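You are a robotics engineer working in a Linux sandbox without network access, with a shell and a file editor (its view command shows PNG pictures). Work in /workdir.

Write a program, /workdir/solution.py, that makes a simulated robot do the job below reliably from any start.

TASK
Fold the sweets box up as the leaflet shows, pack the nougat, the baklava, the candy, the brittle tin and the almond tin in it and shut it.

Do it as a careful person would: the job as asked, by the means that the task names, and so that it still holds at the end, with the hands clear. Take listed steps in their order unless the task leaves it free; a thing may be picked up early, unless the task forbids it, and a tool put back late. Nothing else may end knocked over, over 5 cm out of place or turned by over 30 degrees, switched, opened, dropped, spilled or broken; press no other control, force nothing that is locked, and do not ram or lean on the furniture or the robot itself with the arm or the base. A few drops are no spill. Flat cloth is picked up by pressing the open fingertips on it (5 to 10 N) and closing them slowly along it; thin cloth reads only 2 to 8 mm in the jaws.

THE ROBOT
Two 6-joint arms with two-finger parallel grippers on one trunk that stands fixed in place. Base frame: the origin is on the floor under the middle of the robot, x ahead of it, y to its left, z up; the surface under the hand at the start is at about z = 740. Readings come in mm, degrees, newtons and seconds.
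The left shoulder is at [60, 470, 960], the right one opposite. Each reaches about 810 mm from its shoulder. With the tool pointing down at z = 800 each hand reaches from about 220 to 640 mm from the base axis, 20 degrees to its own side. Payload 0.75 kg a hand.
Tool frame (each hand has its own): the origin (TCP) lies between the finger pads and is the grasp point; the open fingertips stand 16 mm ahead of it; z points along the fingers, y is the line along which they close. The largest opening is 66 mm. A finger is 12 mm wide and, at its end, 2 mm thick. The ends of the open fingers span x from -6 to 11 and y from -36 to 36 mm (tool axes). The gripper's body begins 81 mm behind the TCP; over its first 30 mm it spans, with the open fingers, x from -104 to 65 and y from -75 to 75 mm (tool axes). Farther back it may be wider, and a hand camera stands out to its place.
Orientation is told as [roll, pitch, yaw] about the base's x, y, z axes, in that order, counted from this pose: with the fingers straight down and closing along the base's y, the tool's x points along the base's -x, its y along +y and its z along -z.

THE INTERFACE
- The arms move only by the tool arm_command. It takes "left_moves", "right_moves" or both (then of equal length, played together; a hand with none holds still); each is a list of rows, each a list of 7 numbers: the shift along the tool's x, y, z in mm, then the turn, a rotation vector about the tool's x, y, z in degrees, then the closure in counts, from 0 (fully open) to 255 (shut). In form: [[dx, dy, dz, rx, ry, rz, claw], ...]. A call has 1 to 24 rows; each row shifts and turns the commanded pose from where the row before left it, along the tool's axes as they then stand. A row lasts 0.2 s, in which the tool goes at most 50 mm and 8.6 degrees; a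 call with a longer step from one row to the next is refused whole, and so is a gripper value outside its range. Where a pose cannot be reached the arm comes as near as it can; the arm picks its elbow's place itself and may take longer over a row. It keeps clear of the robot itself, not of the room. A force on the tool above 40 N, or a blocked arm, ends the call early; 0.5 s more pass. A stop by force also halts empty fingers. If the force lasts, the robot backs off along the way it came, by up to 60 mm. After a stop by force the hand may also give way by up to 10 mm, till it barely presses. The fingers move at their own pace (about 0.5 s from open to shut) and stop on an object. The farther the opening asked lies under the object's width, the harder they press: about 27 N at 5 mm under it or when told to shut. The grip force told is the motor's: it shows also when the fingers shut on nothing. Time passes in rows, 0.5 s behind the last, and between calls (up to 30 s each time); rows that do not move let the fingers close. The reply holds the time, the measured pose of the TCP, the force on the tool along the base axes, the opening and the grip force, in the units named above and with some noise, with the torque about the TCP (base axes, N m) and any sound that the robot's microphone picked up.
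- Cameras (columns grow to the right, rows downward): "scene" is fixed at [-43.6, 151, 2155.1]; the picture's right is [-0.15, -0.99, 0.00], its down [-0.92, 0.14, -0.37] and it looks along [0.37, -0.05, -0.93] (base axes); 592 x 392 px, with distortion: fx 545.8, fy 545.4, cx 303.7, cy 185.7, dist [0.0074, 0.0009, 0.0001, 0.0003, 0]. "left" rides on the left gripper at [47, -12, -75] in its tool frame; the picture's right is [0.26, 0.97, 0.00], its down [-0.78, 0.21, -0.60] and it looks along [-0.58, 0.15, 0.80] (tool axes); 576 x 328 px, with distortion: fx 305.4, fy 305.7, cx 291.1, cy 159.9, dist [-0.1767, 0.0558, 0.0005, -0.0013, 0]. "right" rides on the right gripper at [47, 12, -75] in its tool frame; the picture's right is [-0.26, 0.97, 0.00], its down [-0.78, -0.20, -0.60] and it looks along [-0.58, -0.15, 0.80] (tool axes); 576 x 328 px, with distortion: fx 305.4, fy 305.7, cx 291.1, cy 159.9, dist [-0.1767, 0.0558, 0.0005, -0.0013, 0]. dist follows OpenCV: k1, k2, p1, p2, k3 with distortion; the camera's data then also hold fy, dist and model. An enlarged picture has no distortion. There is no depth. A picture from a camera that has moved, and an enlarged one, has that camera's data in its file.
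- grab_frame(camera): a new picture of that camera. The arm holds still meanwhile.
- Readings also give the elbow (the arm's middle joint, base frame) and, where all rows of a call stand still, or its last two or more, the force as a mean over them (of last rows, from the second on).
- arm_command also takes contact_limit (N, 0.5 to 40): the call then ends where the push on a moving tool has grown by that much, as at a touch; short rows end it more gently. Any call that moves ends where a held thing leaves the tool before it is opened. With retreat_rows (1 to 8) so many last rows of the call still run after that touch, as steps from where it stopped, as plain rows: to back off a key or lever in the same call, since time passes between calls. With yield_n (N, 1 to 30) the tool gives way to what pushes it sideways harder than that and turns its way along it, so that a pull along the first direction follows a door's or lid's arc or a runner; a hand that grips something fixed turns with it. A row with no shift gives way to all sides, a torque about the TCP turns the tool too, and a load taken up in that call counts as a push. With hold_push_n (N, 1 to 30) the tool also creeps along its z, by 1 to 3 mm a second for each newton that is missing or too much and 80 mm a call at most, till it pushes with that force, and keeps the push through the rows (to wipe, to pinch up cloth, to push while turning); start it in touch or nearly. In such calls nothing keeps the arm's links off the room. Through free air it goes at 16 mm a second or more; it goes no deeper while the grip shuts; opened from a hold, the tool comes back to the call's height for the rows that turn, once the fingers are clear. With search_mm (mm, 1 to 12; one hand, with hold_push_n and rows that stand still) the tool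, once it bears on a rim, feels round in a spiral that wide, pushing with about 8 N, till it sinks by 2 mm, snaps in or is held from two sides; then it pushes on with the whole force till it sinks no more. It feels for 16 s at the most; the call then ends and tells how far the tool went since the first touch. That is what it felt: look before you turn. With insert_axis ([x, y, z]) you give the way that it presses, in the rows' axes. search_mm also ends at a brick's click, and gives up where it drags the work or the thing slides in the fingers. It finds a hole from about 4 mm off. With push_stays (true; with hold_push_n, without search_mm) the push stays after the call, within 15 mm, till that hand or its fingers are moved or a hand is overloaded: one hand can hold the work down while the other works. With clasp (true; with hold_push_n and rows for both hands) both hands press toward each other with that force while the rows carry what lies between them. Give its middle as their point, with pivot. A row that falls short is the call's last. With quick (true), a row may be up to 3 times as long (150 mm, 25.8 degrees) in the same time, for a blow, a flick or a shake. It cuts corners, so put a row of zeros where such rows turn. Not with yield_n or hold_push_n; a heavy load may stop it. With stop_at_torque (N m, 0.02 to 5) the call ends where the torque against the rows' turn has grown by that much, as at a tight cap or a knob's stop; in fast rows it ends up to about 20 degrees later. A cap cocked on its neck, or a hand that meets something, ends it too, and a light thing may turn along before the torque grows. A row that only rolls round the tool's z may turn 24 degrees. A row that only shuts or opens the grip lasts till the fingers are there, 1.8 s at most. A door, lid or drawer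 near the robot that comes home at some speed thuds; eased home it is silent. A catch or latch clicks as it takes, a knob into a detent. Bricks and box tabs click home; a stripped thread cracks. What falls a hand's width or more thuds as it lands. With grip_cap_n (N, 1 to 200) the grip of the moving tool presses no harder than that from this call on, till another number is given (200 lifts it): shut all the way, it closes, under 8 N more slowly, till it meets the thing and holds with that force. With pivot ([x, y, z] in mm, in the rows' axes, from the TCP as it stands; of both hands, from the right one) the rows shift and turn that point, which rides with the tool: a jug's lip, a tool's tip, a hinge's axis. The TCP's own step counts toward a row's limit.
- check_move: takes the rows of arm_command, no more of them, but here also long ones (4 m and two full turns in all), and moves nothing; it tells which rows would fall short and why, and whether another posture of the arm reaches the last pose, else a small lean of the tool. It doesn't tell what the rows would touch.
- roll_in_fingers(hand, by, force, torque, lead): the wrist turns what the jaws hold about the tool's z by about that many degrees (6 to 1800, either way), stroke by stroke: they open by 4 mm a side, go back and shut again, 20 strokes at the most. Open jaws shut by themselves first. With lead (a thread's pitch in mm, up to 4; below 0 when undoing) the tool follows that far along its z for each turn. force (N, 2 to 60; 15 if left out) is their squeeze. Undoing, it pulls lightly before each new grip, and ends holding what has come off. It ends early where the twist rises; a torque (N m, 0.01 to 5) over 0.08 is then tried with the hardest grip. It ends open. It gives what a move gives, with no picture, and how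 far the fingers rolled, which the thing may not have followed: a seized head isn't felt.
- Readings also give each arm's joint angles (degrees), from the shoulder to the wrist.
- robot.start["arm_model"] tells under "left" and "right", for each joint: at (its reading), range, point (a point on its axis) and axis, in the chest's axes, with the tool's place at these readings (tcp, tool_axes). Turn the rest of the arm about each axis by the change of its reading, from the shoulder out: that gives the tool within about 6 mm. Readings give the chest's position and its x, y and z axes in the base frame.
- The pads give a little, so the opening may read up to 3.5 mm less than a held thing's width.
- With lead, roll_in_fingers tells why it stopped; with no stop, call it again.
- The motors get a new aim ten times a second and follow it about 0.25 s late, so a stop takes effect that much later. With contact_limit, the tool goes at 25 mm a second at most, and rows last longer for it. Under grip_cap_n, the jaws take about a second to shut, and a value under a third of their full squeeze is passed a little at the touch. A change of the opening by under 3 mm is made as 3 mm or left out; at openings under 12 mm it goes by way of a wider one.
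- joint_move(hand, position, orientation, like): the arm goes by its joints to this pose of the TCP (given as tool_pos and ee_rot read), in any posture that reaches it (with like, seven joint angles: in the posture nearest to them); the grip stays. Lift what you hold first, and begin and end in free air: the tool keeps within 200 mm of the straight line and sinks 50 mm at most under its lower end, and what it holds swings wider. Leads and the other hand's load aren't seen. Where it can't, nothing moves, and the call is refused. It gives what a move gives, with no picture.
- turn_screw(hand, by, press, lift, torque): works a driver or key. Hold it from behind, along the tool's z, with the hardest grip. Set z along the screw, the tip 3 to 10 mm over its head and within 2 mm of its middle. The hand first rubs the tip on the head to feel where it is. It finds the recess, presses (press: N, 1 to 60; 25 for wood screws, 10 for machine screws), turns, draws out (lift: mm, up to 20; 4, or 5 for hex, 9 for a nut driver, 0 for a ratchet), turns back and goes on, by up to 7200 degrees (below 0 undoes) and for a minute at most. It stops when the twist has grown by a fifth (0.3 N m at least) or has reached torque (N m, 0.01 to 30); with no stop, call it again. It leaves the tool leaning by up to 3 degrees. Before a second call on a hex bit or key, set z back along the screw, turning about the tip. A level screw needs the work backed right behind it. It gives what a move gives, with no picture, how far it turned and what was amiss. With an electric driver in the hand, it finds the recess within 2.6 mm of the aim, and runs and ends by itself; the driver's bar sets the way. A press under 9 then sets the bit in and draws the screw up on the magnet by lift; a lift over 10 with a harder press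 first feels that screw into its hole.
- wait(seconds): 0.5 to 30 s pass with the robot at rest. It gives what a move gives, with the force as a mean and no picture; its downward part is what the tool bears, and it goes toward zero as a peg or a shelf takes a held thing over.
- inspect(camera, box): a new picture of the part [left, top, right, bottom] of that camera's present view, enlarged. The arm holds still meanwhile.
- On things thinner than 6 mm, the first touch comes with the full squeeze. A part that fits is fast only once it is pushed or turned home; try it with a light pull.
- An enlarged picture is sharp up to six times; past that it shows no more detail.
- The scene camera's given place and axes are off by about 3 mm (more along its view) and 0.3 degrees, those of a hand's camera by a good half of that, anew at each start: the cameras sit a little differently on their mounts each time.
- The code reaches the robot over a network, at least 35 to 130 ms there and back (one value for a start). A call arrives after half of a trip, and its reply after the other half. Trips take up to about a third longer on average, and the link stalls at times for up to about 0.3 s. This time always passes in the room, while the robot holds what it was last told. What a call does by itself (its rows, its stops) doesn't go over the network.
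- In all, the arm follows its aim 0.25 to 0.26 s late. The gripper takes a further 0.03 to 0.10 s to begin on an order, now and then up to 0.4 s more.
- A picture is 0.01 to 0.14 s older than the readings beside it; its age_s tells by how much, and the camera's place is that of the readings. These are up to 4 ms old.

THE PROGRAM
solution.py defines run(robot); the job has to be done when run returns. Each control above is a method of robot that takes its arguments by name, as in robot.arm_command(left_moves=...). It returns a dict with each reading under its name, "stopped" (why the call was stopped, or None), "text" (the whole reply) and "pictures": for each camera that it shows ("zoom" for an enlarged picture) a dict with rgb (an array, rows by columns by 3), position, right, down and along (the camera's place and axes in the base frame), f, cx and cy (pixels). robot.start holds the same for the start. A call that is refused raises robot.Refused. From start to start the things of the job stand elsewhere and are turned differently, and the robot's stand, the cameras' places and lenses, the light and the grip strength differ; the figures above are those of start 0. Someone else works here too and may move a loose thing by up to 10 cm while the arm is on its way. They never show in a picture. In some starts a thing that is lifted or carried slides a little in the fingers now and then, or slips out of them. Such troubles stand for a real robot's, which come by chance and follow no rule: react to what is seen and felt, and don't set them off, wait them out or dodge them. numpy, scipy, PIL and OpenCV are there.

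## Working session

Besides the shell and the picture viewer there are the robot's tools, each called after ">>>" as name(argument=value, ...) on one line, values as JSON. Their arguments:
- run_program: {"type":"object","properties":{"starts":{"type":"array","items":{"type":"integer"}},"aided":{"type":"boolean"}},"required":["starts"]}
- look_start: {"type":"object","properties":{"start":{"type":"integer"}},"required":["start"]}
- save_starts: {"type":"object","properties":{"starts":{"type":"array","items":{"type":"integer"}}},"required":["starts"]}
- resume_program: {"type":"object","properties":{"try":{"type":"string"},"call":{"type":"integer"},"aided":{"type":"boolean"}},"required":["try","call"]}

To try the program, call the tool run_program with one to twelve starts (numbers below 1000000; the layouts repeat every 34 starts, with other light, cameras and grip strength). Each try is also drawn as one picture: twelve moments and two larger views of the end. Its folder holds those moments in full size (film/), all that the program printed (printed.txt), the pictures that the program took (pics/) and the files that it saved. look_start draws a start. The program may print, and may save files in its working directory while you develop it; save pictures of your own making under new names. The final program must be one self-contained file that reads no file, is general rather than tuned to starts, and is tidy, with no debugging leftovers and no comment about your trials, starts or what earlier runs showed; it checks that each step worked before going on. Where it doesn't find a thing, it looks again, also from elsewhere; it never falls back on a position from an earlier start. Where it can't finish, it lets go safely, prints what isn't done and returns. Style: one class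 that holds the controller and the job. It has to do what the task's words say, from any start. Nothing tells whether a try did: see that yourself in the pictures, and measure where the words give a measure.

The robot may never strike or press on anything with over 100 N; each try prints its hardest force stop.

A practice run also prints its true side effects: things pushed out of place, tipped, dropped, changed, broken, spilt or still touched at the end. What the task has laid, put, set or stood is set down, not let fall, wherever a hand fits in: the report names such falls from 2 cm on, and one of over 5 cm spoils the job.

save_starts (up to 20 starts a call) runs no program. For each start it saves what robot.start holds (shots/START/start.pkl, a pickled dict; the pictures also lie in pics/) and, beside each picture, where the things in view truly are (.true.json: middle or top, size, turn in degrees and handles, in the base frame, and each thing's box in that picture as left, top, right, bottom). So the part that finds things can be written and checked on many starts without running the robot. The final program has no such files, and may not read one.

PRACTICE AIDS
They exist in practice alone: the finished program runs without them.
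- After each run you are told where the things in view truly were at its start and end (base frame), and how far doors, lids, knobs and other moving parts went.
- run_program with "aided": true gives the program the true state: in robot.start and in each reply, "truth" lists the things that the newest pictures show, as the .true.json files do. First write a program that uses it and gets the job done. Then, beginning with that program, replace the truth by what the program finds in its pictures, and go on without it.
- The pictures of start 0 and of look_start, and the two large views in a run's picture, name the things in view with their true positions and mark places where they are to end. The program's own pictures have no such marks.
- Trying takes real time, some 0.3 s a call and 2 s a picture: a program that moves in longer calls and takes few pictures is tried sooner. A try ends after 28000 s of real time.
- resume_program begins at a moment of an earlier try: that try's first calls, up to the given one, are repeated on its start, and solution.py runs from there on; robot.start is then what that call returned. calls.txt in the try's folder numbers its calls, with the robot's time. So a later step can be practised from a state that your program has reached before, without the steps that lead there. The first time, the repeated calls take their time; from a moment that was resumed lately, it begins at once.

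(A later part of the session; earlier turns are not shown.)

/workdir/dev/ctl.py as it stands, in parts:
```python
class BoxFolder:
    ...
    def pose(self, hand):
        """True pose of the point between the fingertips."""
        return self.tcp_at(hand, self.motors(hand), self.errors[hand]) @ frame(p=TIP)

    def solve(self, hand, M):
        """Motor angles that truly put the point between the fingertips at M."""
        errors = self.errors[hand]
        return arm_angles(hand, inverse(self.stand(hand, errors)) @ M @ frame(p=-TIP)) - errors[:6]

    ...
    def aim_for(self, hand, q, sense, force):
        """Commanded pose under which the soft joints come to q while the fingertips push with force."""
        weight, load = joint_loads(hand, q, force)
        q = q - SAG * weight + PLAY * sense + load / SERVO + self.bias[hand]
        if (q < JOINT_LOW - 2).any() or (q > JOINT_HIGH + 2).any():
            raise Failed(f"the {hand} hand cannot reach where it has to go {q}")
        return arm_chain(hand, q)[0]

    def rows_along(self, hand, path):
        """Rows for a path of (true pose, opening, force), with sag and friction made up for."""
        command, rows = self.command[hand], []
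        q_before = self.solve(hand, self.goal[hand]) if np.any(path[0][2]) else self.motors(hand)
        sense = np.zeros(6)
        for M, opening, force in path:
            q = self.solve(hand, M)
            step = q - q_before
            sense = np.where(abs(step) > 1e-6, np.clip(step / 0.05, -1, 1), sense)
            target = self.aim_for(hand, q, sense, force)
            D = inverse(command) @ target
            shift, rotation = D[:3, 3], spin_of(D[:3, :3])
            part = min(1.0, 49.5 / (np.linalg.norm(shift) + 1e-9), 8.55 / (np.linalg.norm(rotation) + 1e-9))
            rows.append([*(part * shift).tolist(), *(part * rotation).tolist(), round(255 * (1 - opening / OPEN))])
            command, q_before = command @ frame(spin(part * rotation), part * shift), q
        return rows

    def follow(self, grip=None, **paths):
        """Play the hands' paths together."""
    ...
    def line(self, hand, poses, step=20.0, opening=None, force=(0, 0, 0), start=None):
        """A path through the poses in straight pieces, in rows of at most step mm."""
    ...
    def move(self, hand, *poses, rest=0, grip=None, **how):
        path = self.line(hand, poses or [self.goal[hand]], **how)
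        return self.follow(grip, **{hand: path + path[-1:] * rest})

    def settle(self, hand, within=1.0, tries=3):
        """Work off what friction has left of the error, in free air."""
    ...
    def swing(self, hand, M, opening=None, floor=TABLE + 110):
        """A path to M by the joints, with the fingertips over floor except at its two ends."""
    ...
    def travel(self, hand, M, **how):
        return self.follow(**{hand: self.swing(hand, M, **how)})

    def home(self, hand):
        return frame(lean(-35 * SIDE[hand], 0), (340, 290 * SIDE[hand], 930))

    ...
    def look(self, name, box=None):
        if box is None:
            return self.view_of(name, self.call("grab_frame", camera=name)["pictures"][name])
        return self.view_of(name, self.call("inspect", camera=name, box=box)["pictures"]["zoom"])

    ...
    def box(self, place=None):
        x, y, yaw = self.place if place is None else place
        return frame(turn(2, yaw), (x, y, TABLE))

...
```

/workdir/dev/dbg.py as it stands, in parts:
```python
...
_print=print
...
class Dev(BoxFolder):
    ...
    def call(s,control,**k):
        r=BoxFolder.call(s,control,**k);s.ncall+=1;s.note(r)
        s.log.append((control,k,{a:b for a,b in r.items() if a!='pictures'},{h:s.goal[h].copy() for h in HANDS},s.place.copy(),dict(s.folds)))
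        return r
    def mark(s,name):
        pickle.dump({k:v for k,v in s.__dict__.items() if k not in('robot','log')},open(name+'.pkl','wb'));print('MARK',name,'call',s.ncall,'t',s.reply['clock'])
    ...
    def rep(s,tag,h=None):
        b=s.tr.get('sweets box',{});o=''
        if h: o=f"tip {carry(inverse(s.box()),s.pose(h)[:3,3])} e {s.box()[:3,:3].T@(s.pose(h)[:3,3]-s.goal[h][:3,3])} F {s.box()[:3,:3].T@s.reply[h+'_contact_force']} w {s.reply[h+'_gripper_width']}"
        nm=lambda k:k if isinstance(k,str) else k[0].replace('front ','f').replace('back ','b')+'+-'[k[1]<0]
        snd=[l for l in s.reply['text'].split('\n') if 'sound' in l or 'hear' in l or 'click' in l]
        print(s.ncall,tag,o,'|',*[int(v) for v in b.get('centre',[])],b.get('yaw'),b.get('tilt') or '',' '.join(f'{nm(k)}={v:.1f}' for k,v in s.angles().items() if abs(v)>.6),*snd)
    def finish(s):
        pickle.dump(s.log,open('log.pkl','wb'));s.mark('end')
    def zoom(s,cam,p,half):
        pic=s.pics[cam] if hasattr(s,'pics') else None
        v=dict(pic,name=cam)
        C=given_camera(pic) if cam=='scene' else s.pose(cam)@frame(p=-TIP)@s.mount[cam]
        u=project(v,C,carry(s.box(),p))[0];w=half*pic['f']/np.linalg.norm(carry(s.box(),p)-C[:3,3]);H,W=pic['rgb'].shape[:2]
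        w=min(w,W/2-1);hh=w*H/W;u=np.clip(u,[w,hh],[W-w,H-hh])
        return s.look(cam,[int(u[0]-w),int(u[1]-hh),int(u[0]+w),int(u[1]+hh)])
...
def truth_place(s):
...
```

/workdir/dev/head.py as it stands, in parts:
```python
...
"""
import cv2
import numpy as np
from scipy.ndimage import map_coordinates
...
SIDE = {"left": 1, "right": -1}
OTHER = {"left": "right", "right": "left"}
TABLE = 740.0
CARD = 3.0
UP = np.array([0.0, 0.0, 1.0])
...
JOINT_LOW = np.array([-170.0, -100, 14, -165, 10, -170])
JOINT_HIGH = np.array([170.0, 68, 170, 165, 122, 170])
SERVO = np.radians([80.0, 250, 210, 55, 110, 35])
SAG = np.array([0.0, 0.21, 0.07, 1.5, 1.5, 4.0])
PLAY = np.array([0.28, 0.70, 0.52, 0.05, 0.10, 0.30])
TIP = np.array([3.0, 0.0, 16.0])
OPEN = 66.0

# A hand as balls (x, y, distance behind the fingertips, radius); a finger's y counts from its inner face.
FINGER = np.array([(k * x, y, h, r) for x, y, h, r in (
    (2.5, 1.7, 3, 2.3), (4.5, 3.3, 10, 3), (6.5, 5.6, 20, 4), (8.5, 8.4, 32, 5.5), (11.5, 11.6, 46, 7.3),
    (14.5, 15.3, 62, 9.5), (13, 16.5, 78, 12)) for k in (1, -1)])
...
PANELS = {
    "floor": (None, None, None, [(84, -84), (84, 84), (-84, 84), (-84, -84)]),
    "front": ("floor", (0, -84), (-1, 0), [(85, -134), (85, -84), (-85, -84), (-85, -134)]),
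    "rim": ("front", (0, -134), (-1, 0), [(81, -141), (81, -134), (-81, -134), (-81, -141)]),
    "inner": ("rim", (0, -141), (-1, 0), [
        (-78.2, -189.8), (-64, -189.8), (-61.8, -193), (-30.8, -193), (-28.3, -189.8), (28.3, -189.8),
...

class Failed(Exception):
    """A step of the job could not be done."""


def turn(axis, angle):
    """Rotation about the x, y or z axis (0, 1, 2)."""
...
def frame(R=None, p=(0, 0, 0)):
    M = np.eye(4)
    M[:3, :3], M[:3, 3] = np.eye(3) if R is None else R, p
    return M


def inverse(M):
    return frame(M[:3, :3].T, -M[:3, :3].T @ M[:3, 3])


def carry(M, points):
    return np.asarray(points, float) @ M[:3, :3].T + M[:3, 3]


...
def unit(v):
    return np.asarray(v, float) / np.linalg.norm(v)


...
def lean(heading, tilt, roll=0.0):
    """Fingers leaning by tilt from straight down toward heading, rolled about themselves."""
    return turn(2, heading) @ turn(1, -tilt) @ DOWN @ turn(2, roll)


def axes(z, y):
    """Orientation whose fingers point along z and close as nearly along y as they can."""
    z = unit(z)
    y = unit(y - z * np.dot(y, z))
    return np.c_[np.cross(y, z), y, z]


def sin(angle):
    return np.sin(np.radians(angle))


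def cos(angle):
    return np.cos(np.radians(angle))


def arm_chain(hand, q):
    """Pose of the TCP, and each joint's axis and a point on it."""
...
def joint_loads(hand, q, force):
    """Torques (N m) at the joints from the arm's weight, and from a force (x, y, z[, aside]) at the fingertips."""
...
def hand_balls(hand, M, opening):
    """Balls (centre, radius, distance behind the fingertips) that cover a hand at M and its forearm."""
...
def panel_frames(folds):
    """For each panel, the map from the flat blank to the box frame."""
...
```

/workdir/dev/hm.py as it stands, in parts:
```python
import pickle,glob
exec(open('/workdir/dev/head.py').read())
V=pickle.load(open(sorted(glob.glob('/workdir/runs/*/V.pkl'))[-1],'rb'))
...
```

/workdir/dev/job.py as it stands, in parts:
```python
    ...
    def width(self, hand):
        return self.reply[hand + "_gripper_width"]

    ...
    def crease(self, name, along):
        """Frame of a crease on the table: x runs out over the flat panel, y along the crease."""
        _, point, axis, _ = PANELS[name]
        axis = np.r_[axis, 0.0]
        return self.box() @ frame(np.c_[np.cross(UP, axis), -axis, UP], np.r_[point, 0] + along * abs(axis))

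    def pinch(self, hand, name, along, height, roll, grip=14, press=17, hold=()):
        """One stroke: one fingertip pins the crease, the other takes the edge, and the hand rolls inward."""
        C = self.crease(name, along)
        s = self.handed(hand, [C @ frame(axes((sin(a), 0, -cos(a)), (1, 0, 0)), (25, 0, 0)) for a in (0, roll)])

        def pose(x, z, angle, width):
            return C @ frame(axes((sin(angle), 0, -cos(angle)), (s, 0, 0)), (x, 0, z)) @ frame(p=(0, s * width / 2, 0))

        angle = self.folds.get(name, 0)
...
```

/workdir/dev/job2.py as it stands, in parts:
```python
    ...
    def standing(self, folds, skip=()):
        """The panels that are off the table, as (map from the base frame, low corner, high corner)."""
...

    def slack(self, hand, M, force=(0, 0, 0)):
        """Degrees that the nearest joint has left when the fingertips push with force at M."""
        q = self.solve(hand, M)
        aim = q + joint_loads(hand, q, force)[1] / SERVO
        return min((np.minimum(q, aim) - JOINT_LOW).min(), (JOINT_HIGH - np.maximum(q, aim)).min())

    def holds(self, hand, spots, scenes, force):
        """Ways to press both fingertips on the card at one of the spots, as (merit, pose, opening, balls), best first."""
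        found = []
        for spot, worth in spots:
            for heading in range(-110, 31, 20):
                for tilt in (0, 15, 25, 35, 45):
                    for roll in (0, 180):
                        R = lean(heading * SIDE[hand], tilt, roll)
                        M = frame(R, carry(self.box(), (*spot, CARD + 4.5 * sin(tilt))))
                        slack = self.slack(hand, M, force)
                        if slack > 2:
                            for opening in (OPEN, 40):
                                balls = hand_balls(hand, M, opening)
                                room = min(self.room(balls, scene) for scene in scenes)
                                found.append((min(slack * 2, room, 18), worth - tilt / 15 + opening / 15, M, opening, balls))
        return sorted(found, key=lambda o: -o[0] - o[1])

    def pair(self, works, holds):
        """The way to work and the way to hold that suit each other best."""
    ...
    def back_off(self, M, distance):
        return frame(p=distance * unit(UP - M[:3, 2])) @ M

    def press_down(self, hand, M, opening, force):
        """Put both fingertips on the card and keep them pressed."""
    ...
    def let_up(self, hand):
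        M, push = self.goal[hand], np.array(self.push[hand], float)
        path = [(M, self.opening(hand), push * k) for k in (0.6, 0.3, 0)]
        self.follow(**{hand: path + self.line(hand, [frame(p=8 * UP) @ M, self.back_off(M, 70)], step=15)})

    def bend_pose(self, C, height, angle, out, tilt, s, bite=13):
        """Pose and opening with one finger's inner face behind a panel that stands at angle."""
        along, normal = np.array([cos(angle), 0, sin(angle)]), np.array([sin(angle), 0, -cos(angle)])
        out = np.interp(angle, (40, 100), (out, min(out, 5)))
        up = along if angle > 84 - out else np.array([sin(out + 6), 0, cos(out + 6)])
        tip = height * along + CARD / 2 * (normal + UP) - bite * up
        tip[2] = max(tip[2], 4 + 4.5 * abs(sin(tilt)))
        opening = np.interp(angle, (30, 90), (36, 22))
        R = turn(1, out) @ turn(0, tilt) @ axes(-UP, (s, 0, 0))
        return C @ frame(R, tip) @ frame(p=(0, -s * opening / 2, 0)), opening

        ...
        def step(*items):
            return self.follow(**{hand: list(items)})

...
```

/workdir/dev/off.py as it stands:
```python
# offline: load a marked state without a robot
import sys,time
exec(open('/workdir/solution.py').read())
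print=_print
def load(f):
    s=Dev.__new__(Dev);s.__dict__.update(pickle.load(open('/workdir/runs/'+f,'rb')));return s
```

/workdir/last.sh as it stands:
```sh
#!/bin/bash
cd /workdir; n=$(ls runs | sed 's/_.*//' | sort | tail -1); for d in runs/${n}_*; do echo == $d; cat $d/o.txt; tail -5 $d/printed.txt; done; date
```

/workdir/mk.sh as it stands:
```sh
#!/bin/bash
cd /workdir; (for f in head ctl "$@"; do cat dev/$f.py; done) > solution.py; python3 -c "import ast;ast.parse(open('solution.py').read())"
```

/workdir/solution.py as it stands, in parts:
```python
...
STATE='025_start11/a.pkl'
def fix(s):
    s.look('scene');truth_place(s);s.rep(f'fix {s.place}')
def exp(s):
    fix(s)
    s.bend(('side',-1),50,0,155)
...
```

```bash
cd /workdir && python3 - <<'E'
s=open('dev/job2.py').read()
a=s.index('    def bend_pose(')
s=s[:a]+'''    def plan(self, courses, marks, spots, moving):
        """Choose among (hand, worth, course) and among the spots to hold the card at."""
        family = set(moving) | {n for n in PANELS if PANELS[n][0] in moving}
        others, best = self.standing(self.folds, family), (-np.inf, None)
        own = [self.standing({**self.folds, **courses[0][2](u).folds}, set(PANELS) - family) for u in marks]
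        for hand in {c[0] for c in courses}:
            works = []
            for _, worth, course in (c for c in courses if c[0] == hand):
                steps = [course(u) for u in marks]
                slack = min(self.slack(hand, step.pose, 1.5 * step.force) for step in steps)
                if slack > 2:
                    balls = [hand_balls(hand, step.pose, step.opening) for step in steps]
                    room = min(self.room(b, others, o) for b, o in zip(balls, own))
                    works.append((min(2 * slack, room, 18), worth, hand, course, np.vstack(balls)))
            holds = self.holds(OTHER[hand], spots, [others + o for o in own], (0, 0, -21))
            best = max(best, self.pair(sorted(works, key=lambda o: -o[0] - o[1]), holds), key=lambda b: b[0])
        if best[1] is None or best[3] < 0:
            raise Failed(f"no room for both hands at the {moving[0]}")
        _, work, hold, room = best
        print('plan', moving, round(room, 1), np.round(work[:2], 1), work[2], getattr(work[3], 'args', ())[-4:], np.round(hold[:2], 1), carry(inverse(self.box()), hold[2][:3, 3]), hold[2][:3, 2], hold[3])
        return work[2], work[3], hold[2], hold[3]

    def engage(self, hand, step, hold, opening):
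        """Hold the card down with the other hand and bring the working one to its first step."""
        push = unit(step.force * (1, 1, 0))
        wide = frame(p=-7 * push) @ step.pose
        self.travel(hand, self.back_off(wide, 120), opening=step.opening)
        self.press_down(OTHER[hand], hold, opening, -2 * push - 21 * UP)
        self.move(hand, self.back_off(wide, 25), step=20)
        self.move(hand, wide, step=8)
        self.settle(hand, 1.5)
        self.move(hand, step.pose, step=4)

    def play(self, hand, steps, gain=1.0):
        return self.follow(**{hand: [(s.pose, s.opening, (*(gain * s.force), s.finger * s.opening / 2)) for s in steps]})

    def steer(self, hand, course, start, goal, stride=12):
        """Push along a course, by as much force as it takes to keep up; tells how far it got, and the gain."""
        marks = np.arange(start, goal + 20.0)
        track = np.array([carry(s.pose, (0, s.finger * s.opening / 2, 0)) for s in map(course, marks)])
        at, gain, finger = start, 1.0, course(start).finger
        while at < goal - 1 and gain < 3:
            aim = min(goal + 1, at + stride)
            if not self.play(hand, [course((at + aim) / 2), course(aim)], gain):
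                break
            tip = carry(self.pose(hand), (0, finger * self.width(hand) / 2, 0))
            miss = np.linalg.norm(track - tip, axis=1)
            at = marks[miss.argmin()]
            gain = max(0.4, gain + 0.04 * (aim - at))
            self.say(f'aim {aim:.0f} got {at:.0f} off {miss.min():.1f} gain {gain:.2f}', hand)
            if miss.min() > 9:
                break
        self.rep(f'got {at:.0f} off {miss.min():.1f} gain {gain:.2f}', hand)
        return at, gain

    def ease(self, hand, course, at, gain):
        """Let a bent panel spring back gently, and take the hand off."""
        rest = 0.65 * (at - 17)
        self.follow(**{hand: [(s.pose, s.opening, (*(max(0, 0.7 * gain * (u - rest) / (at - rest)) * s.force), 0))
                              for u in np.linspace(at, rest - 12, 9) for s in [course(u)]]})
        self.move(hand, self.back_off(self.goal[hand], 75), step=15)

    def bend_step(self, name, height, torque, C, out, tilt, finger, angle):
        """One finger's inner face behind a panel that stands at angle."""
        along, normal = np.array([cos(angle), 0, sin(angle)]), np.array([sin(angle), 0, -cos(angle)])
        out = np.interp(angle, (40, 100), (out, min(out, 5)))
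        up = along if angle > 84 - out else np.array([sin(out + 6), 0, cos(out + 6)])
        tip = height * along + CARD / 2 * (normal + UP) - BITE * up
        tip[2] = max(tip[2], 4 + 4.5 * abs(sin(tilt)))
        opening = np.interp(angle, (30, 90), (36, 22))
        R = turn(1, out) @ turn(0, tilt) @ axes(-UP, (finger, 0, 0))
        lever = np.interp(angle, (75, 90), (height, height - BITE))
        rise = np.interp(angle, (15, 60, 90, 160), (35, 5, 0, -70))
        force = C[:3, :3] @ np.array([-cos(rise), 0, sin(rise)]) * torque / lever / sin(angle + rise)
        return Step(C @ frame(R, tip) @ frame(p=(0, -finger * opening / 2, 0)), opening, force, finger, {name: angle})

    def bend(self, name, height, middle, goal, torque=220, dwell=0):
        """Fold a half raised panel over to goal while the other hand holds the card down."""
        start = self.folds[name]
        courses = [(hand, out / 5 - abs(tilt) / 15, partial(self.bend_step, name, height, torque, self.crease(name, middle + a), out, tilt, finger))
                   for hand in HANDS for a in (-15, 15) for out in (0, 10, 20) for tilt in (-40, -30, -15, 0, 15, 30, 40) for finger in (1, -1)]
        C = inverse(self.box()) @ self.crease(name, middle)
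        spots = [(carry(C, (-d, 0, 0))[:2], -d / 12) for d in (85, 100, 115)]
        hand, course, *hold = self.plan(courses, np.linspace(start, goal, 5), spots, [name])
        self.engage(hand, course(start), *hold)
        at, gain = self.steer(hand, course, start, goal)
        if dwell:
            self.call("wait", seconds=dwell)
        self.ease(hand, course, at, gain)
        self.let_up(OTHER[hand])
        self.rep('free', hand)

    def ear_step(self, name, R, angle):
        """The shut fingers behind an ear that has turned by angle."""
        F = self.box() @ panel_frames({**self.folds, name: angle})[name]
        inward = F[:3, 2]
        balls = np.r_[FINGER, FINGER * (1, -1, 1, 1)]
        centres = balls[:, :3] * (1, 1, -1) @ R.T
        thick = (centres @ inward + balls[:, 3])[centres[:, 2] < 25].max()
        tip = carry(F, (110 * name[1], 122 * np.sign(PANELS[name][1][1]), -thick))
        return Step(frame(R, (*tip[:2], TABLE + 25)), 0, 1.4 * unit(inward * (1, 1, 0)), 0, {name: angle})

    def tuck(self, name, goal):
        """Turn an ear inward."""
        start = self.folds.get(name, 0)
        courses = [(hand, -tilt / 5, partial(self.ear_step, name, lean(heading * SIDE[hand], tilt, roll)))
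                   for hand in HANDS for heading, tilt in ((-55, 0), (-30, 15), (-60, 15), (-90, 15), (-60, 30), (-90, 30)) for roll in (0, 90, 180, -90)]
        away = -np.sign(PANELS[name][1][1])
        spots = [((0, away * d), -d / 12) for d in (10, 30)]
        hand, course, *hold = self.plan(courses, np.linspace(start, goal, 5), spots, [name])
        self.engage(hand, course(start), *hold)
        at, gain = self.steer(hand, course, start, goal, 24)
        self.ease(hand, course, at, gain)
        self.let_up(OTHER[hand])
        self.rep('free', hand)

    def roll_step(self, set_angle, along, tilt, finger, angle):
        """The fingers behind the front wall, its rim and the inner wall, which have turned by angle in all."""
        folds = {"front": np.clip(angle - set_angle, 0, 90), "rim": np.clip(angle - set_angle - 90, 0, 90)}
        folds["inner"] = angle - folds["front"] - folds["rim"]
        C = self.crease("front", along)
        F = inverse(C) @ self.box() @ panel_frames(folds)["inner"]
        tip = carry(F, (along, -141 - np.interp(angle, (120, 180), (36, 31)), np.interp(angle, (90, 180, 220), (-3, -1, 0))))
        out = np.interp(angle, (20, 60, 180, 270), (32, 38, 38, 0))
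        if angle < 60:
            edge = carry(F, (along, -190, 0))
            tip = np.minimum(1, (60 - angle) / 20) * (edge - BITE * np.array([sin(out - 20), 0, cos(out - 20)]) - tip + (3, 0, 0)) + tip
            tip[2] = max(tip[2], 4)
        opening = np.interp(angle, (70, 150), (0, 50)) if angle < 165 else (CARD / 2 - tip[0]) / cos(out)
        opening = max(opening, np.interp(angle, (150, 165, 180), (50, 52, 0)) * (angle > 150))
        rise = np.interp(angle, (15, 60, 105, 180, 225, 270), (45, 25, 0, -55, -40, -20))
        size = np.interp(angle, (15, 100, 115, 180, 270), (2.5, 2.5, 5, 7, 6))
        R = turn(1, out) @ turn(0, tilt) @ axes(-UP, (-finger, 0, 0))
        force = C[:3, :3] @ np.array([-cos(rise), 0, sin(rise)]) * size
        return Step(C @ frame(R, tip) @ frame(p=(0, -finger * opening / 2, 0)), opening, force, finger, folds)

    def roll_over(self):
        """Raise the front wall and roll the inner wall over the ears."""
        start = self.folds.get("inner", 0) + self.folds.get("rim", 0)
        courses = [(hand, -abs(tilt) / 5, partial(self.roll_step, start, 0, tilt, finger))
                   for hand in HANDS for tilt in (-20, -10, 0, 10, 20) for finger in (1, -1)]
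        spots = [((0, d), -d / 12) for d in (20, 40)]
        hand, course, *hold = self.plan(courses, (start, 60, 105, 150, 190, 230, 270), spots, ["front", "rim"])
        self.engage(hand, course(start), *hold)
        at, gain = self.steer(hand, course, start, 180, 12)
        self.zoom('scene', (0, -84, 30), 130)
        self.mark('roll')
        for u in range(190, 271, 10):
            self.play(hand, [course(u - 5), course(u)])
            self.rep(f'v {u}', hand)
        self.zoom('scene', (0, -84, 30), 130)
        self.move(hand, opening=0, force=self.push[hand], rest=3)
        self.rep('shut', hand)
        self.move(hand, opening=30, rest=2)
        self.move(hand, self.back_off(self.goal[hand], 75), step=15)
        self.let_up(OTHER[hand])
        self.rep('free', hand)
'''
open('dev/job2.py','w').write(s)
s=open('dev/head.py').read()
s=s.replace('import cv2\n','from collections import namedtuple\nfrom functools import partial\n\nimport cv2\n',1)
s=s.replace('OPEN = 66.0\n','OPEN = 66.0\nBITE = 13.0\n',1)
s=s.replace('class Failed','Step = namedtuple("Step", "pose opening force finger folds")\n\n\nclass Failed',1)
open('dev/head.py','w').write(s)
s=open('dev/dbg.py').read()
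s=s.replace("    def finish(s):","""    def say(s,*a):
        global print
        p=print
        def print(*a):
            with open('v.txt','a') as f: _print(*a,file=f)
        s.rep(*a);print=p
    def finish(s):""")
s+='''def fix(s):
    s.look('scene');truth_place(s);s.rep(f'fix {s.place}')
def homes(s): s.follow(**{h:s.swing(h,s.home(h)) for h in HANDS})
'''
open('dev/dbg.py','w').write(s)
E
cat > dev/e1.py <<'E'
STATE='025_start11/a.pkl'
def exp(s):
    fix(s)
    s.bend(('side',-1),50,0,140,dwell=4)
    homes(s);fix(s)
    s.pinch('right',('side',1),-20,50,42,grip=16)
    homes(s);fix(s)
    s.bend(('side',1),50,0,140,dwell=4)
    homes(s);fix(s);s.mark('sides')
    for k in (-1,1):
        s.tuck(('front ear',k),148)
        homes(s);fix(s)
    s.mark('ears')
    s.pinch('right','inner',0,49,42,grip=16)
    homes(s);fix(s);s.mark('b')
    s.roll_over()
    homes(s);fix(s)
E
./mk.sh job job2 dbg e1 && python3 - <<'E'
exec(open('/workdir/dev/off.py').read())
s=load('025_start11/a.pkl')
class Stop(Exception):pass
def eng(*a): raise Stop
s.engage=eng
s.folds={('side',-1):84,('side',1):84}
for f,fo in ((lambda:s.tuck(('front ear',-1),148),{}),(lambda:s.tuck(('front ear',1),148),{('front ear',-1):85}),(s.roll_over,{('front ear',1):85,'inner':14}),(lambda:s.tuck(('back ear',-1),148),{'front':90,'rim':90,'inner':90}),(lambda:s.tuck(('back ear',1),148),{('back ear',-1):85})):
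    s.folds.update(fo);t=time.time()
    try:f()
    except Stop: print(round(time.time()-t,1))
    except Failed as e: print(e)
for a in range(14,275,16):
    st=s.roll_step(14,0,0,1,a);M=inverse(s.box())@st.pose
    print(a,carry(M,(0,st.opening/2,0))[1:],carry(M,(0,-st.opening/2,0))[1:],round(st.opening,1),st.force)
E
```

```text
plan [('front ear', -1)] 16.4 [16.4 -3. ] right (('front ear', -1), array([[-0. ,  1. ,  0. ],
       [ 1. ,  0. ,  0.3],
       [ 0.3,  0. , -1. ]])) [18.   1.9] [-0.  10.   4.9] [ 0.1 -0.4 -0.9] 66.0
0.6
plan [('front ear', 1)] 18 [18. -3.] right (('front ear', 1), array([[-0. , -1. ,  0. ],
       [-1. ,  0. ,  0.3],
       [-0.3,  0. , -1. ]])) [18.   1.9] [-0.  10.   4.9] [ 0.1 -0.4 -0.9] 66.0
0.6
plan ['front', 'rim'] 16.7 [16.7  0. ] right (14, 0, 0, 1) [18.  -1.3] [ 0.  40.   5.6] [ 0.  -0.6 -0.8] 66.0
0.7
plan [('back ear', -1)] 15.5 [18. -3.] left (('back ear', -1), array([[-1. ,  0. ,  0. ],
       [-0. ,  1. , -0.3],
       [-0. , -0.3, -1. ]])) [15.5  2.6] [  0.  -10.    4.2] [-0.1  0.2 -1. ] 66.0
1.5
plan [('back ear', 1)] 18 [18. -6.] left (('back ear', 1), array([[ 0.9,  0.4,  0.2],
       [ 0.5, -0.8, -0.4],
       [-0. ,  0.5, -0.9]])) [18.   2.6] [  0.  -10.    4.2] [ 0.   0.3 -1. ] 66.0
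0.8
14 [-189.2    4. ] [-189.2    4. ] 0.0 [-0.1  1.8  1.8]
30 [-181.9   27.8] [-181.9   27.8] 0.0 [-0.1  2.   1.6]
46 [-165.    53.7] [-165.    53.7] 0.0 [-0.2  2.1  1.3]
62 [-143.    73.5] [-143.    73.5] 0.0 [-0.2  2.3  1. ]
78 [-120.9   87. ] [-124.8   83.9] 5.0 [-0.2  2.4  0.6]
94 [-95.8  93.9] [-107.6   84.6] 15.0 [-0.2  2.5  0.3]
110 [-74.8  93.7] [-94.5  78.3] 25.0 [-0.3  4.1 -0.3]
126 [-63.5  88.9] [-91.1  67.3] 35.0 [-0.4  5.1 -1.4]
142 [-54.8  80.7] [-90.3  53. ] 45.0 [-0.4  5.2 -2.7]
158 [-49.   70.7] [-89.3  39.2] 51.1 [-0.4  4.9 -4. ]
174 [-46.4  59.8] [-85.5  29.2] 49.7 [-0.3  4.3 -5.3]
190 [-46.1  48.8] [-85.5  22.5] 47.4 [-0.3  4.3 -5.4]
206 [-48.3  39.6] [-85.5  20.6] 41.7 [-0.3  4.6 -4.9]
222 [-53.   31.9] [-85.5  19.9] 34.7 [-0.4  4.9 -4.3]
238 [-59.3  26. ] [-85.5  19.7] 26.9 [-0.4  5.2 -3.6]
254 [-67.   22.1] [-85.5  19.9] 18.6 [-0.4  5.5 -2.8]
270 [-75.5  20.5] [-85.5  20.5] 10.0 [-0.4  5.6 -2.1]
```

```bash
cd /workdir && sed -i "s/getattr(work\[3\], 'args', ())\[-4:\]/[a for a in work[3].args if np.ndim(a) == 0] if 0 else work[3](marks[0]).pose[:3, 2]/" dev/job2.py && ./mk.sh job job2 dbg e1
```

```text
(no output)
```

>>> resume_program(try="025_start11", call=57, aided=true)

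```text
start 11: the program crashed; ended at 140 s after 36 calls; force stops 0; side effects: none; picture: runs/028_start11/film.png
truly, at the start (base frame, mm): sweets box middle [406.0, 5.0, 741.0], turned 2.0 degrees; nougat middle [379.0, 410.0, 750.0], turned -50.0 degrees; sweets box inside top [406.0, 7.0, 743.0], turned 2.0 degrees; baklava middle [578.0, 377.0, 750.0], turned 137.0 degrees; candy middle [650.0, 348.0, 750.0], turned -89.0 degrees; brittle tin middle [679.0, -324.0, 750.0], turned 46.0 degrees; almond tin middle [353.0, -310.0, 750.0], turned 44.0 degrees; sweets box left front ear middle [301.0, -109.0, 741.0], turned to -0.0 degrees (shut 90.0, open 0.0); sweets box front wall middle [410.0, -104.0, 741.0], turned to -0.0 degrees (shut 90.0, open 0.0); sweets box left side middle [297.0, 1.0, 741.0], turned to 0.0 degrees (shut 90.0, open 0.0); sweets box wall top middle [411.0, -132.0, 741.0], turned to -0.0 degrees (shut 90.0, open 0.0); sweets box inner wall middle [412.0, -160.0, 741.0], turned to -0.0 degrees (shut 90.0, open 0.0); sweets box right front ear middle [519.0, -101.0, 741.0], turned to -0.0 degrees (shut 90.0, open 0.0); sweets box left back ear middle [293.0, 110.0, 741.0], turned to 0.0 degrees (shut 90.0, open 0.0); sweets box right side middle [515.0, 9.0, 741.0], turned to 0.0 degrees (shut 90.0, open 0.0); sweets box back wall middle [402.0, 114.0, 741.0], turned to -0.0 degrees (shut 90.0, open 0.0)
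truly, at the end (base frame, mm): sweets box middle [403.0, -72.0, 741.0], turned 4.0 degrees; nougat middle [379.0, 410.0, 750.0], turned -50.0 degrees; sweets box inside top [403.0, -70.0, 743.0], turned 4.0 degrees; baklava middle [578.0, 377.0, 750.0], turned 137.0 degrees; candy middle [650.0, 348.0, 750.0], turned -89.0 degrees; brittle tin middle [679.0, -324.0, 750.0], turned 46.0 degrees; almond tin middle [353.0, -310.0, 750.0], turned 44.0 degrees; sweets box left front ear middle [322.0, -188.0, 766.0], turned to -6.2 degrees (shut 90.0, open 0.0); sweets box lid flap middle [381.0, 240.0, 741.0], turned to 0.0 degrees (shut 90.0, open 0.0); sweets box inner wall middle [415.0, -237.0, 742.0], turned to -0.0 degrees (shut 90.0, open 0.0); sweets box wall top middle [413.0, -209.0, 742.0], turned to 0.0 degrees (shut 90.0, open 0.0); sweets box front wall middle [411.0, -181.0, 742.0], turned to 0.3 degrees (shut 90.0, open 0.0); sweets box lid middle [388.0, 141.0, 742.0], turned to -0.0 degrees (shut 90.0, open 0.0); sweets box left lid wing middle [289.0, 137.0, 742.0], turned to 0.0 degrees (shut 90.0, open 0.0); sweets box left side middle [317.0, -78.0, 767.0], turned to 84.5 degrees (shut 90.0, open 0.0); sweets box right lid wing middle [486.0, 151.0, 742.0], turned to 0.2 degrees (shut 90.0, open 0.0)
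truly, parts that move: sweets box left front ear turns from 90 (shut) to 0 (open) degrees: -0 at the start, -18.7 to 0.1 on the way, -6.2 at the end; sweets box front wall turns from 90 (shut) to 0 (open) degrees: -0 at the start, -0 to 0.7 on the way, 0.3 at the end; sweets box left side turns from 90 (shut) to 0 (open) degrees: 0 at the start, 0 to 143 on the way, 84.5 at the end; sweets box wall top turns from 90 (shut) to 0 (open) degrees: -0 at the start, -0 to -0 on the way, 0 at the end; sweets box inner wall turns from 90 (shut) to 0 (open) degrees: -0 at the start, -0 to -0 on the way, -0 at the end; sweets box right front ear turns from 90 (shut) to 0 (open) degrees: -0 at the start, -0 to 0.6 on the way, 0.5 at the end; sweets box left back ear turns from 90 (shut) to 0 (open) degrees: 0 at the start, -18.6 to 0.4 on the way, -6.2 at the end; sweets box right side turns from 90 (shut) to 0 (open) degrees: 0 at the start, 0 to 0.2 on the way, 0.2 at the end
Traceback (most recent call last):
  File "solution.py", line 979, in run
    try: exp(s)
         ~~~^^^
  File "solution.py", line 1009, in exp
    s.pinch('right',('side',1),-20,50,42,grip=16)
    ~~~~~~~^^^^^^^^^^^^^^^^^^^^^^^^^^^^^^^^^^^^^^
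  File "solution.py", line 641, in pinch
    self.travel(hand, top, opening=wide)
    ~~~~~~~~~~~^^^^^^^^^^^^^^^^^^^^^^^^^
  File "solution.py", line 396, in travel
    return self.follow(**{hand: self.swing(hand, M, **how)})
           ~~~~~~~~~~~^^^^^^^^^^^^^^^^^^^^^^^^^^^^^^^^^^^^^^
  File "solution.py", line 331, in follow
    rows = {h: self.rows_along(h, path + path[-1:] * (length - len(path))) for h, path in paths.items()}
               ~~~~~~~~~~~~~~~^^^^^^^^^^^^^^^^^^^^^^^^^^^^^^^^^^^^^^^^^^^^
  File "solution.py", line 320, in rows_along
    target = self.aim_for(hand, q, sense, force)
  File "solution.py", line 308, in aim_for
    raise Failed(f"the {hand} hand cannot reach where it has to go {q}")
<run_path>.Failed: the right hand cannot reach where it has to go [ 39.5  71.4  21.9   4.7  86.1 -53.4]
```

```bash
cd /workdir && ./last.sh
```

```text
== runs/028_start11
58 fix [403.8 -71.6   4.2]  | 404 -72 742 4.0  front=0.7 side-=13.7
plan [('side', -1)] 18 [18.  3.] left [ 0.3 -0.2 -0.9] [18.  -7.5] [31.   0.   5.6] [-0.2  0.5 -0.8] 66.0
66 press tip [31.7  0.8  6.5] e [ 0.   0.1 -0.3] F [ 4.7  2.  20.1] w 64.7 | 404 -71 741 4.0  front=0.7 side-=13.7
87 got 140 off 1.7 gain 1.79 tip [-46.2  16.1  26.7] e [-0.9  1.1 -0.2] F [-9.6  4.7  9.2] w 23.1 | 404 -72 741 4.0  side-=142.1 bear-=-15.4 fear-=-15.4
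91 free tip [-95.7  25.6 111. ] e [-0.6  0.7 -0.9] F [ 0.4  0.1 -1.6] w 28.1 | 403 -72 741 4.0  side-=84.5 bear-=-6.2 fear-=-6.2
93 fix [403.5 -71.7   4.2]  | 403 -72 741 4.0  fear-=-6.2 side-=84.5
MARK end call 93 t 139.4
  File "solution.py", line 320, in rows_along
    target = self.aim_for(hand, q, sense, force)
  File "solution.py", line 308, in aim_for
    raise Failed(f"the {hand} hand cannot reach where it has to go {q}")
<run_path>.Failed: the right hand cannot reach where it has to go [ 39.5  71.4  21.9   4.7  86.1 -53.4]
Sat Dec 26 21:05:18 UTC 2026
```

```bash
cd /workdir && python3 - <<'E'
s=open('dev/job.py').read()
a=s.index('    def pinch(')
s=s[:a]+'''    def pinch_pose(self, C, tilt, finger, x, z, angle, width):
        """Pose with the inner fingertip at x, z by a crease, rolled inward by angle."""
        R = turn(1, -angle) @ turn(0, tilt) @ axes(-UP, (finger, 0, 0))
        return C @ frame(R, (x, 0, z + 4.5 * abs(sin(tilt)))) @ frame(p=(0, finger * width / 2, 0))

    def pinch(self, name, height, middle, roll=42, grip=16, press=18):
        """Start a fold: one fingertip pins the crease, the other takes the edge, and the hand rolls inward."""
        width = height * cos(self.folds.get(name, 0)) + 4
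        level, wide = -np.degrees(np.arctan2(2.6, width)), min(OPEN, width + 12)
        panels = self.standing(self.folds, [name] + [n for n in PANELS if PANELS[n][0] == name])

        def merit(option):
            hand, along, tilt, finger = option
            poses = [self.pinch_pose(self.crease(name, middle + along), tilt, finger, -2.5, z, a, width)
                     for z, a in ((25, 0), (CARD, 0), (CARD, roll))]
            slack = min(self.slack(hand, M, (0, 0, -press)) for M in poses)
            room = min(self.room(hand_balls(hand, M, wide), panels) for M in poses) if slack > 0 else 0
            return min(2 * slack, room, 16) - abs(tilt) / 4 - abs(along) / 15 + slack / 20

        hand, along, tilt, finger = best = max(product(HANDS, (-25, 0, 25), (-30, -20, -10, 0, 10, 20, 30), (1, -1)), key=merit)
        print('pinch', name, best, round(merit(best), 1))
        C = self.crease(name, middle + along)
        pose = partial(self.pinch_pose, C, tilt, finger)
        self.travel(hand, pose(-2.5, 25, level, width), opening=wide)
        self.move(hand, pose(-2.5, 10, level, width), step=8)
        self.settle(hand)
        self.follow(**{hand: self.line(hand, [pose(-2.5, CARD + 1, level, width)], step=5) + self.line(hand, [pose(-2.5, CARD, level, width)], force=(0, 0, -0.6 * press, 0), start=pose(-2.5, CARD + 1, level, width))})
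        self.move(hand, force=(0, 0, -press, -0.4 * finger * width), opening=0, grip=grip, rest=4)
        width = self.width(hand)
        x = carry(inverse(C) @ self.pose(hand), (0, -finger * width / 2, 0))[0]
        self.rep(f'shut x {x:.1f} g {self.reply[hand+"_finger_force"]}', hand)
        self.goal[hand] = pose(x, CARD, level, width)
        self.move(hand, pose(x, CARD, level + roll, width), force=(0, 0, -press, -finger * width / 2), step=5, rest=1)
        self.rep(f'roll {np.degrees(np.arccos(-self.pose(hand)[2,2])):.1f}', hand)
        wide = min(OPEN, self.width(hand) + 18)
        self.move(hand, pose(x, CARD, level + roll - 7, wide), force=(0, 0, -press / 3, -finger * wide / 2), opening=wide, rest=1)
        self.move(hand, pose(x - 2, CARD + 6, level + roll / 3, OPEN), pose(x - 2, CARD + 60, level + roll / 3, OPEN), opening=OPEN, grip=200)
'''
open('dev/job.py','w').write(s)
s=open('dev/head.py').read()
s=s.replace('from functools import partial\n','from functools import partial\nfrom itertools import product\n',1)
open('dev/head.py','w').write(s)
E
cat > dev/e1.py <<'E'
STATE='028_start11/end.pkl'
def exp(s):
    fix(s)
    s.pinch(('side',1),50,0)
    homes(s);fix(s)
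    s.bend(('side',1),50,0,140,dwell=4)
    homes(s);fix(s);s.mark('sides')
    for k in (-1,1):
        s.tuck(('front ear',k),148)
        homes(s);fix(s)
    s.mark('ears')
    s.pinch('inner',49,0)
    homes(s);fix(s);s.mark('b')
    s.roll_over()
    homes(s);fix(s)
E
python3 - <<'E'
s=open('/workdir/dev/dbg.py').read()
s=s.replace("""    try: exp(s)
""","""    try: exp(s)
    except Exception:
        import traceback;print(traceback.format_exc()[-700:])
""")
open('/workdir/dev/dbg.py','w').write(s)
E
./mk.sh job job2 dbg e1
```

```text
(no output)
```

>>> resume_program(try="028_start11", call=93, aided=true)

```text
start 11: the program ran to its end; ended at 154 s after 9 calls; force stops 0; side effects: gift box right side is still touched; picture: runs/029_start11/film.png
truly, at the start (base frame, mm): sweets box middle [406.0, 5.0, 741.0], turned 2.0 degrees; nougat middle [379.0, 410.0, 750.0], turned -50.0 degrees; sweets box inside top [406.0, 7.0, 743.0], turned 2.0 degrees; baklava middle [578.0, 377.0, 750.0], turned 137.0 degrees; candy middle [650.0, 348.0, 750.0], turned -89.0 degrees; brittle tin middle [679.0, -324.0, 750.0], turned 46.0 degrees; almond tin middle [353.0, -310.0, 750.0], turned 44.0 degrees; sweets box left front ear middle [301.0, -109.0, 741.0], turned to -0.0 degrees (shut 90.0, open 0.0); sweets box front wall middle [410.0, -104.0, 741.0], turned to -0.0 degrees (shut 90.0, open 0.0); sweets box left side middle [297.0, 1.0, 741.0], turned to 0.0 degrees (shut 90.0, open 0.0); sweets box wall top middle [411.0, -132.0, 741.0], turned to -0.0 degrees (shut 90.0, open 0.0); sweets box inner wall middle [412.0, -160.0, 741.0], turned to -0.0 degrees (shut 90.0, open 0.0); sweets box right front ear middle [519.0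, -101.0, 741.0], turned to -0.0 degrees (shut 90.0, open 0.0); sweets box left back ear middle [293.0, 110.0, 741.0], turned to 0.0 degrees (shut 90.0, open 0.0); sweets box right side middle [515.0, 9.0, 741.0], turned to 0.0 degrees (shut 90.0, open 0.0); sweets box back wall middle [402.0, 114.0, 741.0], turned to -0.0 degrees (shut 90.0, open 0.0)
truly, at the end (base frame, mm): sweets box middle [406.0, -75.0, 741.0], turned 4.0 degrees; nougat middle [379.0, 410.0, 750.0], turned -50.0 degrees; sweets box inside top [406.0, -73.0, 743.0], turned 4.0 degrees; baklava middle [578.0, 377.0, 750.0], turned 137.0 degrees; candy middle [650.0, 348.0, 750.0], turned -89.0 degrees; brittle tin middle [679.0, -324.0, 750.0], turned 46.0 degrees; almond tin middle [353.0, -310.0, 750.0], turned 44.0 degrees; sweets box right side middle [515.0, -67.0, 744.0], turned to 6.3 degrees (shut 90.0, open 0.0); sweets box right front ear middle [523.0, -176.0, 745.0], turned to 0.6 degrees (shut 90.0, open 0.0); sweets box front wall middle [415.0, -184.0, 742.0], turned to 0.3 degrees (shut 90.0, open 0.0); sweets box wall top middle [417.0, -212.0, 742.0], turned to 0.0 degrees (shut 90.0, open 0.0); sweets box right back ear middle [507.0, 42.0, 744.0], turned to 0.3 degrees (shut 90.0, open 0.0); sweets box inner wall middle [419.0, -240.0, 742.0], turned to -0.0 degrees (shut 90.0, open 0.0); sweets box back wall middle [398.0, 34.0, 742.0], turned to 0.1 degrees (shut 90.0, open 0.0); sweets box left side middle [320.0, -81.0, 767.0], turned to 84.2 degrees (shut 90.0, open 0.0); sweets box left front ear middle [325.0, -191.0, 766.0], turned to -6.2 degrees (shut 90.0, open 0.0)
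truly, parts that move: sweets box left front ear turns from 90 (shut) to 0 (open) degrees: -0 at the start, -18.7 to 0.1 on the way, -6.2 at the end; sweets box front wall turns from 90 (shut) to 0 (open) degrees: -0 at the start, -0 to 0.7 on the way, 0.3 at the end; sweets box left side turns from 90 (shut) to 0 (open) degrees: 0 at the start, 0 to 143 on the way, 84.2 at the end; sweets box wall top turns from 90 (shut) to 0 (open) degrees: -0 at the start, -0 to -0 on the way, 0 at the end; sweets box inner wall turns from 90 (shut) to 0 (open) degrees: -0 at the start, -0 to -0 on the way, -0 at the end; sweets box right front ear turns from 90 (shut) to 0 (open) degrees: -0 at the start, -0 to 0.6 on the way, 0.6 at the end; sweets box left back ear turns from 90 (shut) to 0 (open) degrees: 0 at the start, -18.6 to 0.4 on the way, -6.2 at the end; sweets box right side turns from 90 (shut) to 0 (open) degrees: 0 at the start, 0 to 6.3 on the way, 6.3 at the end
```

```bash
cd /workdir && ./last.sh
```

```text
== runs/029_start11
94 fix [403.5 -71.7   4.2]  | 403 -72 741 4.0  fear-=-6.2 side-=84.5
pinch ('side', 1) ('right', -25, 10, 1) 10.1
101 shut x 1.3 g 10.0 tip [110.4 -26.2   3.1] e [ 1.9 -1.2  0.6] F [ 2.7  1.6 12.8] w 50.2 | 404 -72 742 4.0  side+=0.8 side-=84.4
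stopped: ['right hand out of reach, approached as far as the arm can: row 9 (row 9: joint 6 at its end (1 is at the shoulder); short by 2.0 mm and 3.0 degrees)']
   ~~~~~~~~~^^^^^^^^^^^^^^^^^^^^^^^^^^^^^^^^^^^^^^^^^^^^^^^^^^^^^^^^^^^^^^^^^^^^^^^^^^^^^^^^^^^^^^^^^^^^^^^^^^^^^
  File "solution.py", line 365, in move
    return self.follow(grip, **{hand: path + path[-1:] * rest})
           ~~~~~~~~~~~^^^^^^^^^^^^^^^^^^^^^^^^^^^^^^^^^^^^^^^^^
  File "solution.py", line 341, in follow
    self.command[h] = self.aim_for(h, self.motors(h), np.zeros(6), (0, 0, 0))
                      ~~~~~~~~~~~~^^^^^^^^^^^^^^^^^^^^^^^^^^^^^^^^^^^^^^^^^^^
  File "solution.py", line 309, in aim_for
    raise Failed(f"the {hand} hand cannot reach where it has to go {q}")
<run_path>.Failed: the right hand cannot reach where it has to go [ 44.9  42.1  91.4 -49.4  18.2 175. ]

MARK end call 102 t 153.7
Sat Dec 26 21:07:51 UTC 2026
```

```bash
cd /workdir && python3 - <<'E'
s=open('dev/ctl.py').read()
s=s.replace("""        q = q - SAG * weight + PLAY * sense + load / SERVO + self.bias[hand]
        if (q < JOINT_LOW - 2).any() or (q > JOINT_HIGH + 2).any():
            raise Failed(f"the {hand} hand cannot reach where it has to go {q}")
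        return arm_chain(hand, q)[0]
""","""        return arm_chain(hand, q - SAG * weight + PLAY * sense + load / SERVO + self.bias[hand])[0]
""")
s=s.replace("""            step = q - q_before
""","""            step = q - q_before
            if (q < JOINT_LOW - 4).any() or (q > JOINT_HIGH + 2).any() or abs(step).max() > 90:
                raise Failed(f"the {hand} hand cannot reach where it has to go {q} {q_before}")
""")
open('dev/ctl.py','w').write(s)
s=open('dev/job2.py').read()
a=s.index('    def slack(');b=s.index('    def holds(')
s=s[:a]+'''    def slack(self, hand, poses, forces):
        """Degrees that the nearest joint has left along poses at which the fingertips push with forces."""
        q = np.array([self.solve(hand, M) for M in poses])
        if abs(np.diff(q, axis=0, prepend=q[:1])).max() > 100 or (q > JOINT_HIGH).any() or (q < JOINT_LOW).any():
            return -1.0
        q = np.r_[q, q + [joint_loads(hand, *pair)[1] / SERVO for pair in zip(q, np.broadcast_to(forces, (len(q), 3)))]]
        return min(((q - JOINT_LOW) * (1, 1, 1, 1, 0.4, 0.5)).min(), ((JOINT_HIGH - q) * (1, 1, 1, 1, 1, 0.5)).min())

'''+s[b:]
s=s.replace("slack = self.slack(hand, M, force)","slack = self.slack(hand, [M], force)")
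s=s.replace("slack = min(self.slack(hand, step.pose, 1.5 * step.force) for step in steps)","slack = self.slack(hand, [s.pose for s in steps], [1.5 * s.force for s in steps])")
open('dev/job2.py','w').write(s)
s=open('dev/job.py').read()
s=s.replace("((25, 0), (CARD, 0), (CARD, roll))]","((60, 0), (CARD, 0), (CARD, roll / 2), (CARD, roll))]")
s=s.replace("slack = min(self.slack(hand, M, (0, 0, -press)) for M in poses)","slack = self.slack(hand, poses, (0, 0, -press))")
s=s.replace("opening=0, grip=grip, rest=4)","opening=0, grip=grip, rest=6)")
open('dev/job.py','w').write(s)
E
./mk.sh job job2 dbg e1
```

```text
(no output)
```

>>> resume_program(try="028_start11", call=93, aided=true)

```text
start 11: the program ran to its end; ended at 344 s after 143 calls; force stops 0; side effects: none; picture: runs/030_start11/film.png
truly, at the start (base frame, mm): sweets box middle [406.0, 5.0, 741.0], turned 2.0 degrees; nougat middle [379.0, 410.0, 750.0], turned -50.0 degrees; sweets box inside top [406.0, 7.0, 743.0], turned 2.0 degrees; baklava middle [578.0, 377.0, 750.0], turned 137.0 degrees; candy middle [650.0, 348.0, 750.0], turned -89.0 degrees; brittle tin middle [679.0, -324.0, 750.0], turned 46.0 degrees; almond tin middle [353.0, -310.0, 750.0], turned 44.0 degrees; sweets box left front ear middle [301.0, -109.0, 741.0], turned to -0.0 degrees (shut 90.0, open 0.0); sweets box front wall middle [410.0, -104.0, 741.0], turned to -0.0 degrees (shut 90.0, open 0.0); sweets box left side middle [297.0, 1.0, 741.0], turned to 0.0 degrees (shut 90.0, open 0.0); sweets box wall top middle [411.0, -132.0, 741.0], turned to -0.0 degrees (shut 90.0, open 0.0); sweets box inner wall middle [412.0, -160.0, 741.0], turned to -0.0 degrees (shut 90.0, open 0.0);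 sweets box right front ear middle [519.0, -101.0, 741.0], turned to -0.0 degrees (shut 90.0, open 0.0); sweets box left back ear middle [293.0, 110.0, 741.0], turned to 0.0 degrees (shut 90.0, open 0.0); sweets box right side middle [515.0, 9.0, 741.0], turned to 0.0 degrees (shut 90.0, open 0.0); sweets box back wall middle [402.0, 114.0, 741.0], turned to -0.0 degrees (shut 90.0, open 0.0)
truly, at the end (base frame, mm): sweets box middle [398.0, -75.0, 742.0], turned 4.0 degrees; nougat middle [379.0, 410.0, 750.0], turned -50.0 degrees; sweets box inside top [398.0, -73.0, 743.0], turned 4.0 degrees; baklava middle [578.0, 377.0, 750.0], turned 137.0 degrees; candy middle [650.0, 348.0, 750.0], turned -89.0 degrees; brittle tin middle [679.0, -324.0, 750.0], turned 46.0 degrees; almond tin middle [353.0, -310.0, 750.0], turned 44.0 degrees; sweets box left front ear middle [316.0, -190.0, 766.0], turned to 6.4 degrees (shut 90.0, open 0.0); sweets box lid flap middle [378.0, 237.0, 742.0], turned to 0.0 degrees (shut 90.0, open 0.0); sweets box inner wall middle [408.0, -239.0, 748.0], turned to 15.2 degrees (shut 90.0, open 0.0); sweets box wall top middle [407.0, -212.0, 742.0], turned to -0.6 degrees (shut 90.0, open 0.0); sweets box front wall middle [405.0, -184.0, 742.0], turned to 0.3 degrees (shut 90.0, open 0.0); sweets box lid middle [384.0, 138.0, 741.0], turned to 0.0 degrees (shut 90.0, open 0.0); sweets box left lid wing middle [285.0, 135.0, 742.0], turned to 0.0 degrees (shut 90.0, open 0.0); sweets box right front ear middle [495.0, -178.0, 766.0], turned to -9.0 degrees (shut 90.0, open 0.0); sweets box left side middle [306.0, -81.0, 765.0], turned to 71.9 degrees (shut 90.0, open 0.0)
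truly, parts that move: sweets box left front ear turns from 90 (shut) to 0 (open) degrees: -0 at the start, -6.2 to 19 on the way, 6.4 at the end; sweets box front wall turns from 90 (shut) to 0 (open) degrees: -0 at the start, -11 to 2.5 on the way, 0.3 at the end; sweets box left side turns from 90 (shut) to 0 (open) degrees: 0 at the start, 0 to 123.2 on the way, 71.9 at the end; sweets box wall top turns from 90 (shut) to 0 (open) degrees: -0 at the start, -0.6 to 6.7 on the way, -0.6 at the end; sweets box inner wall turns from 90 (shut) to 0 (open) degrees: -0 at the start, -0 to 41 on the way, 15.2 at the end; sweets box right front ear turns from 90 (shut) to 0 (open) degrees: -0 at the start, -28.5 to 0.5 on the way, -9 at the end; sweets box left back ear turns from 90 (shut) to 0 (open) degrees: 0 at the start, -6.2 to 0 on the way, -6.1 at the end; sweets box right side turns from 90 (shut) to 0 (open) degrees: 0 at the start, 0 to 147 on the way, 86.8 at the end
```

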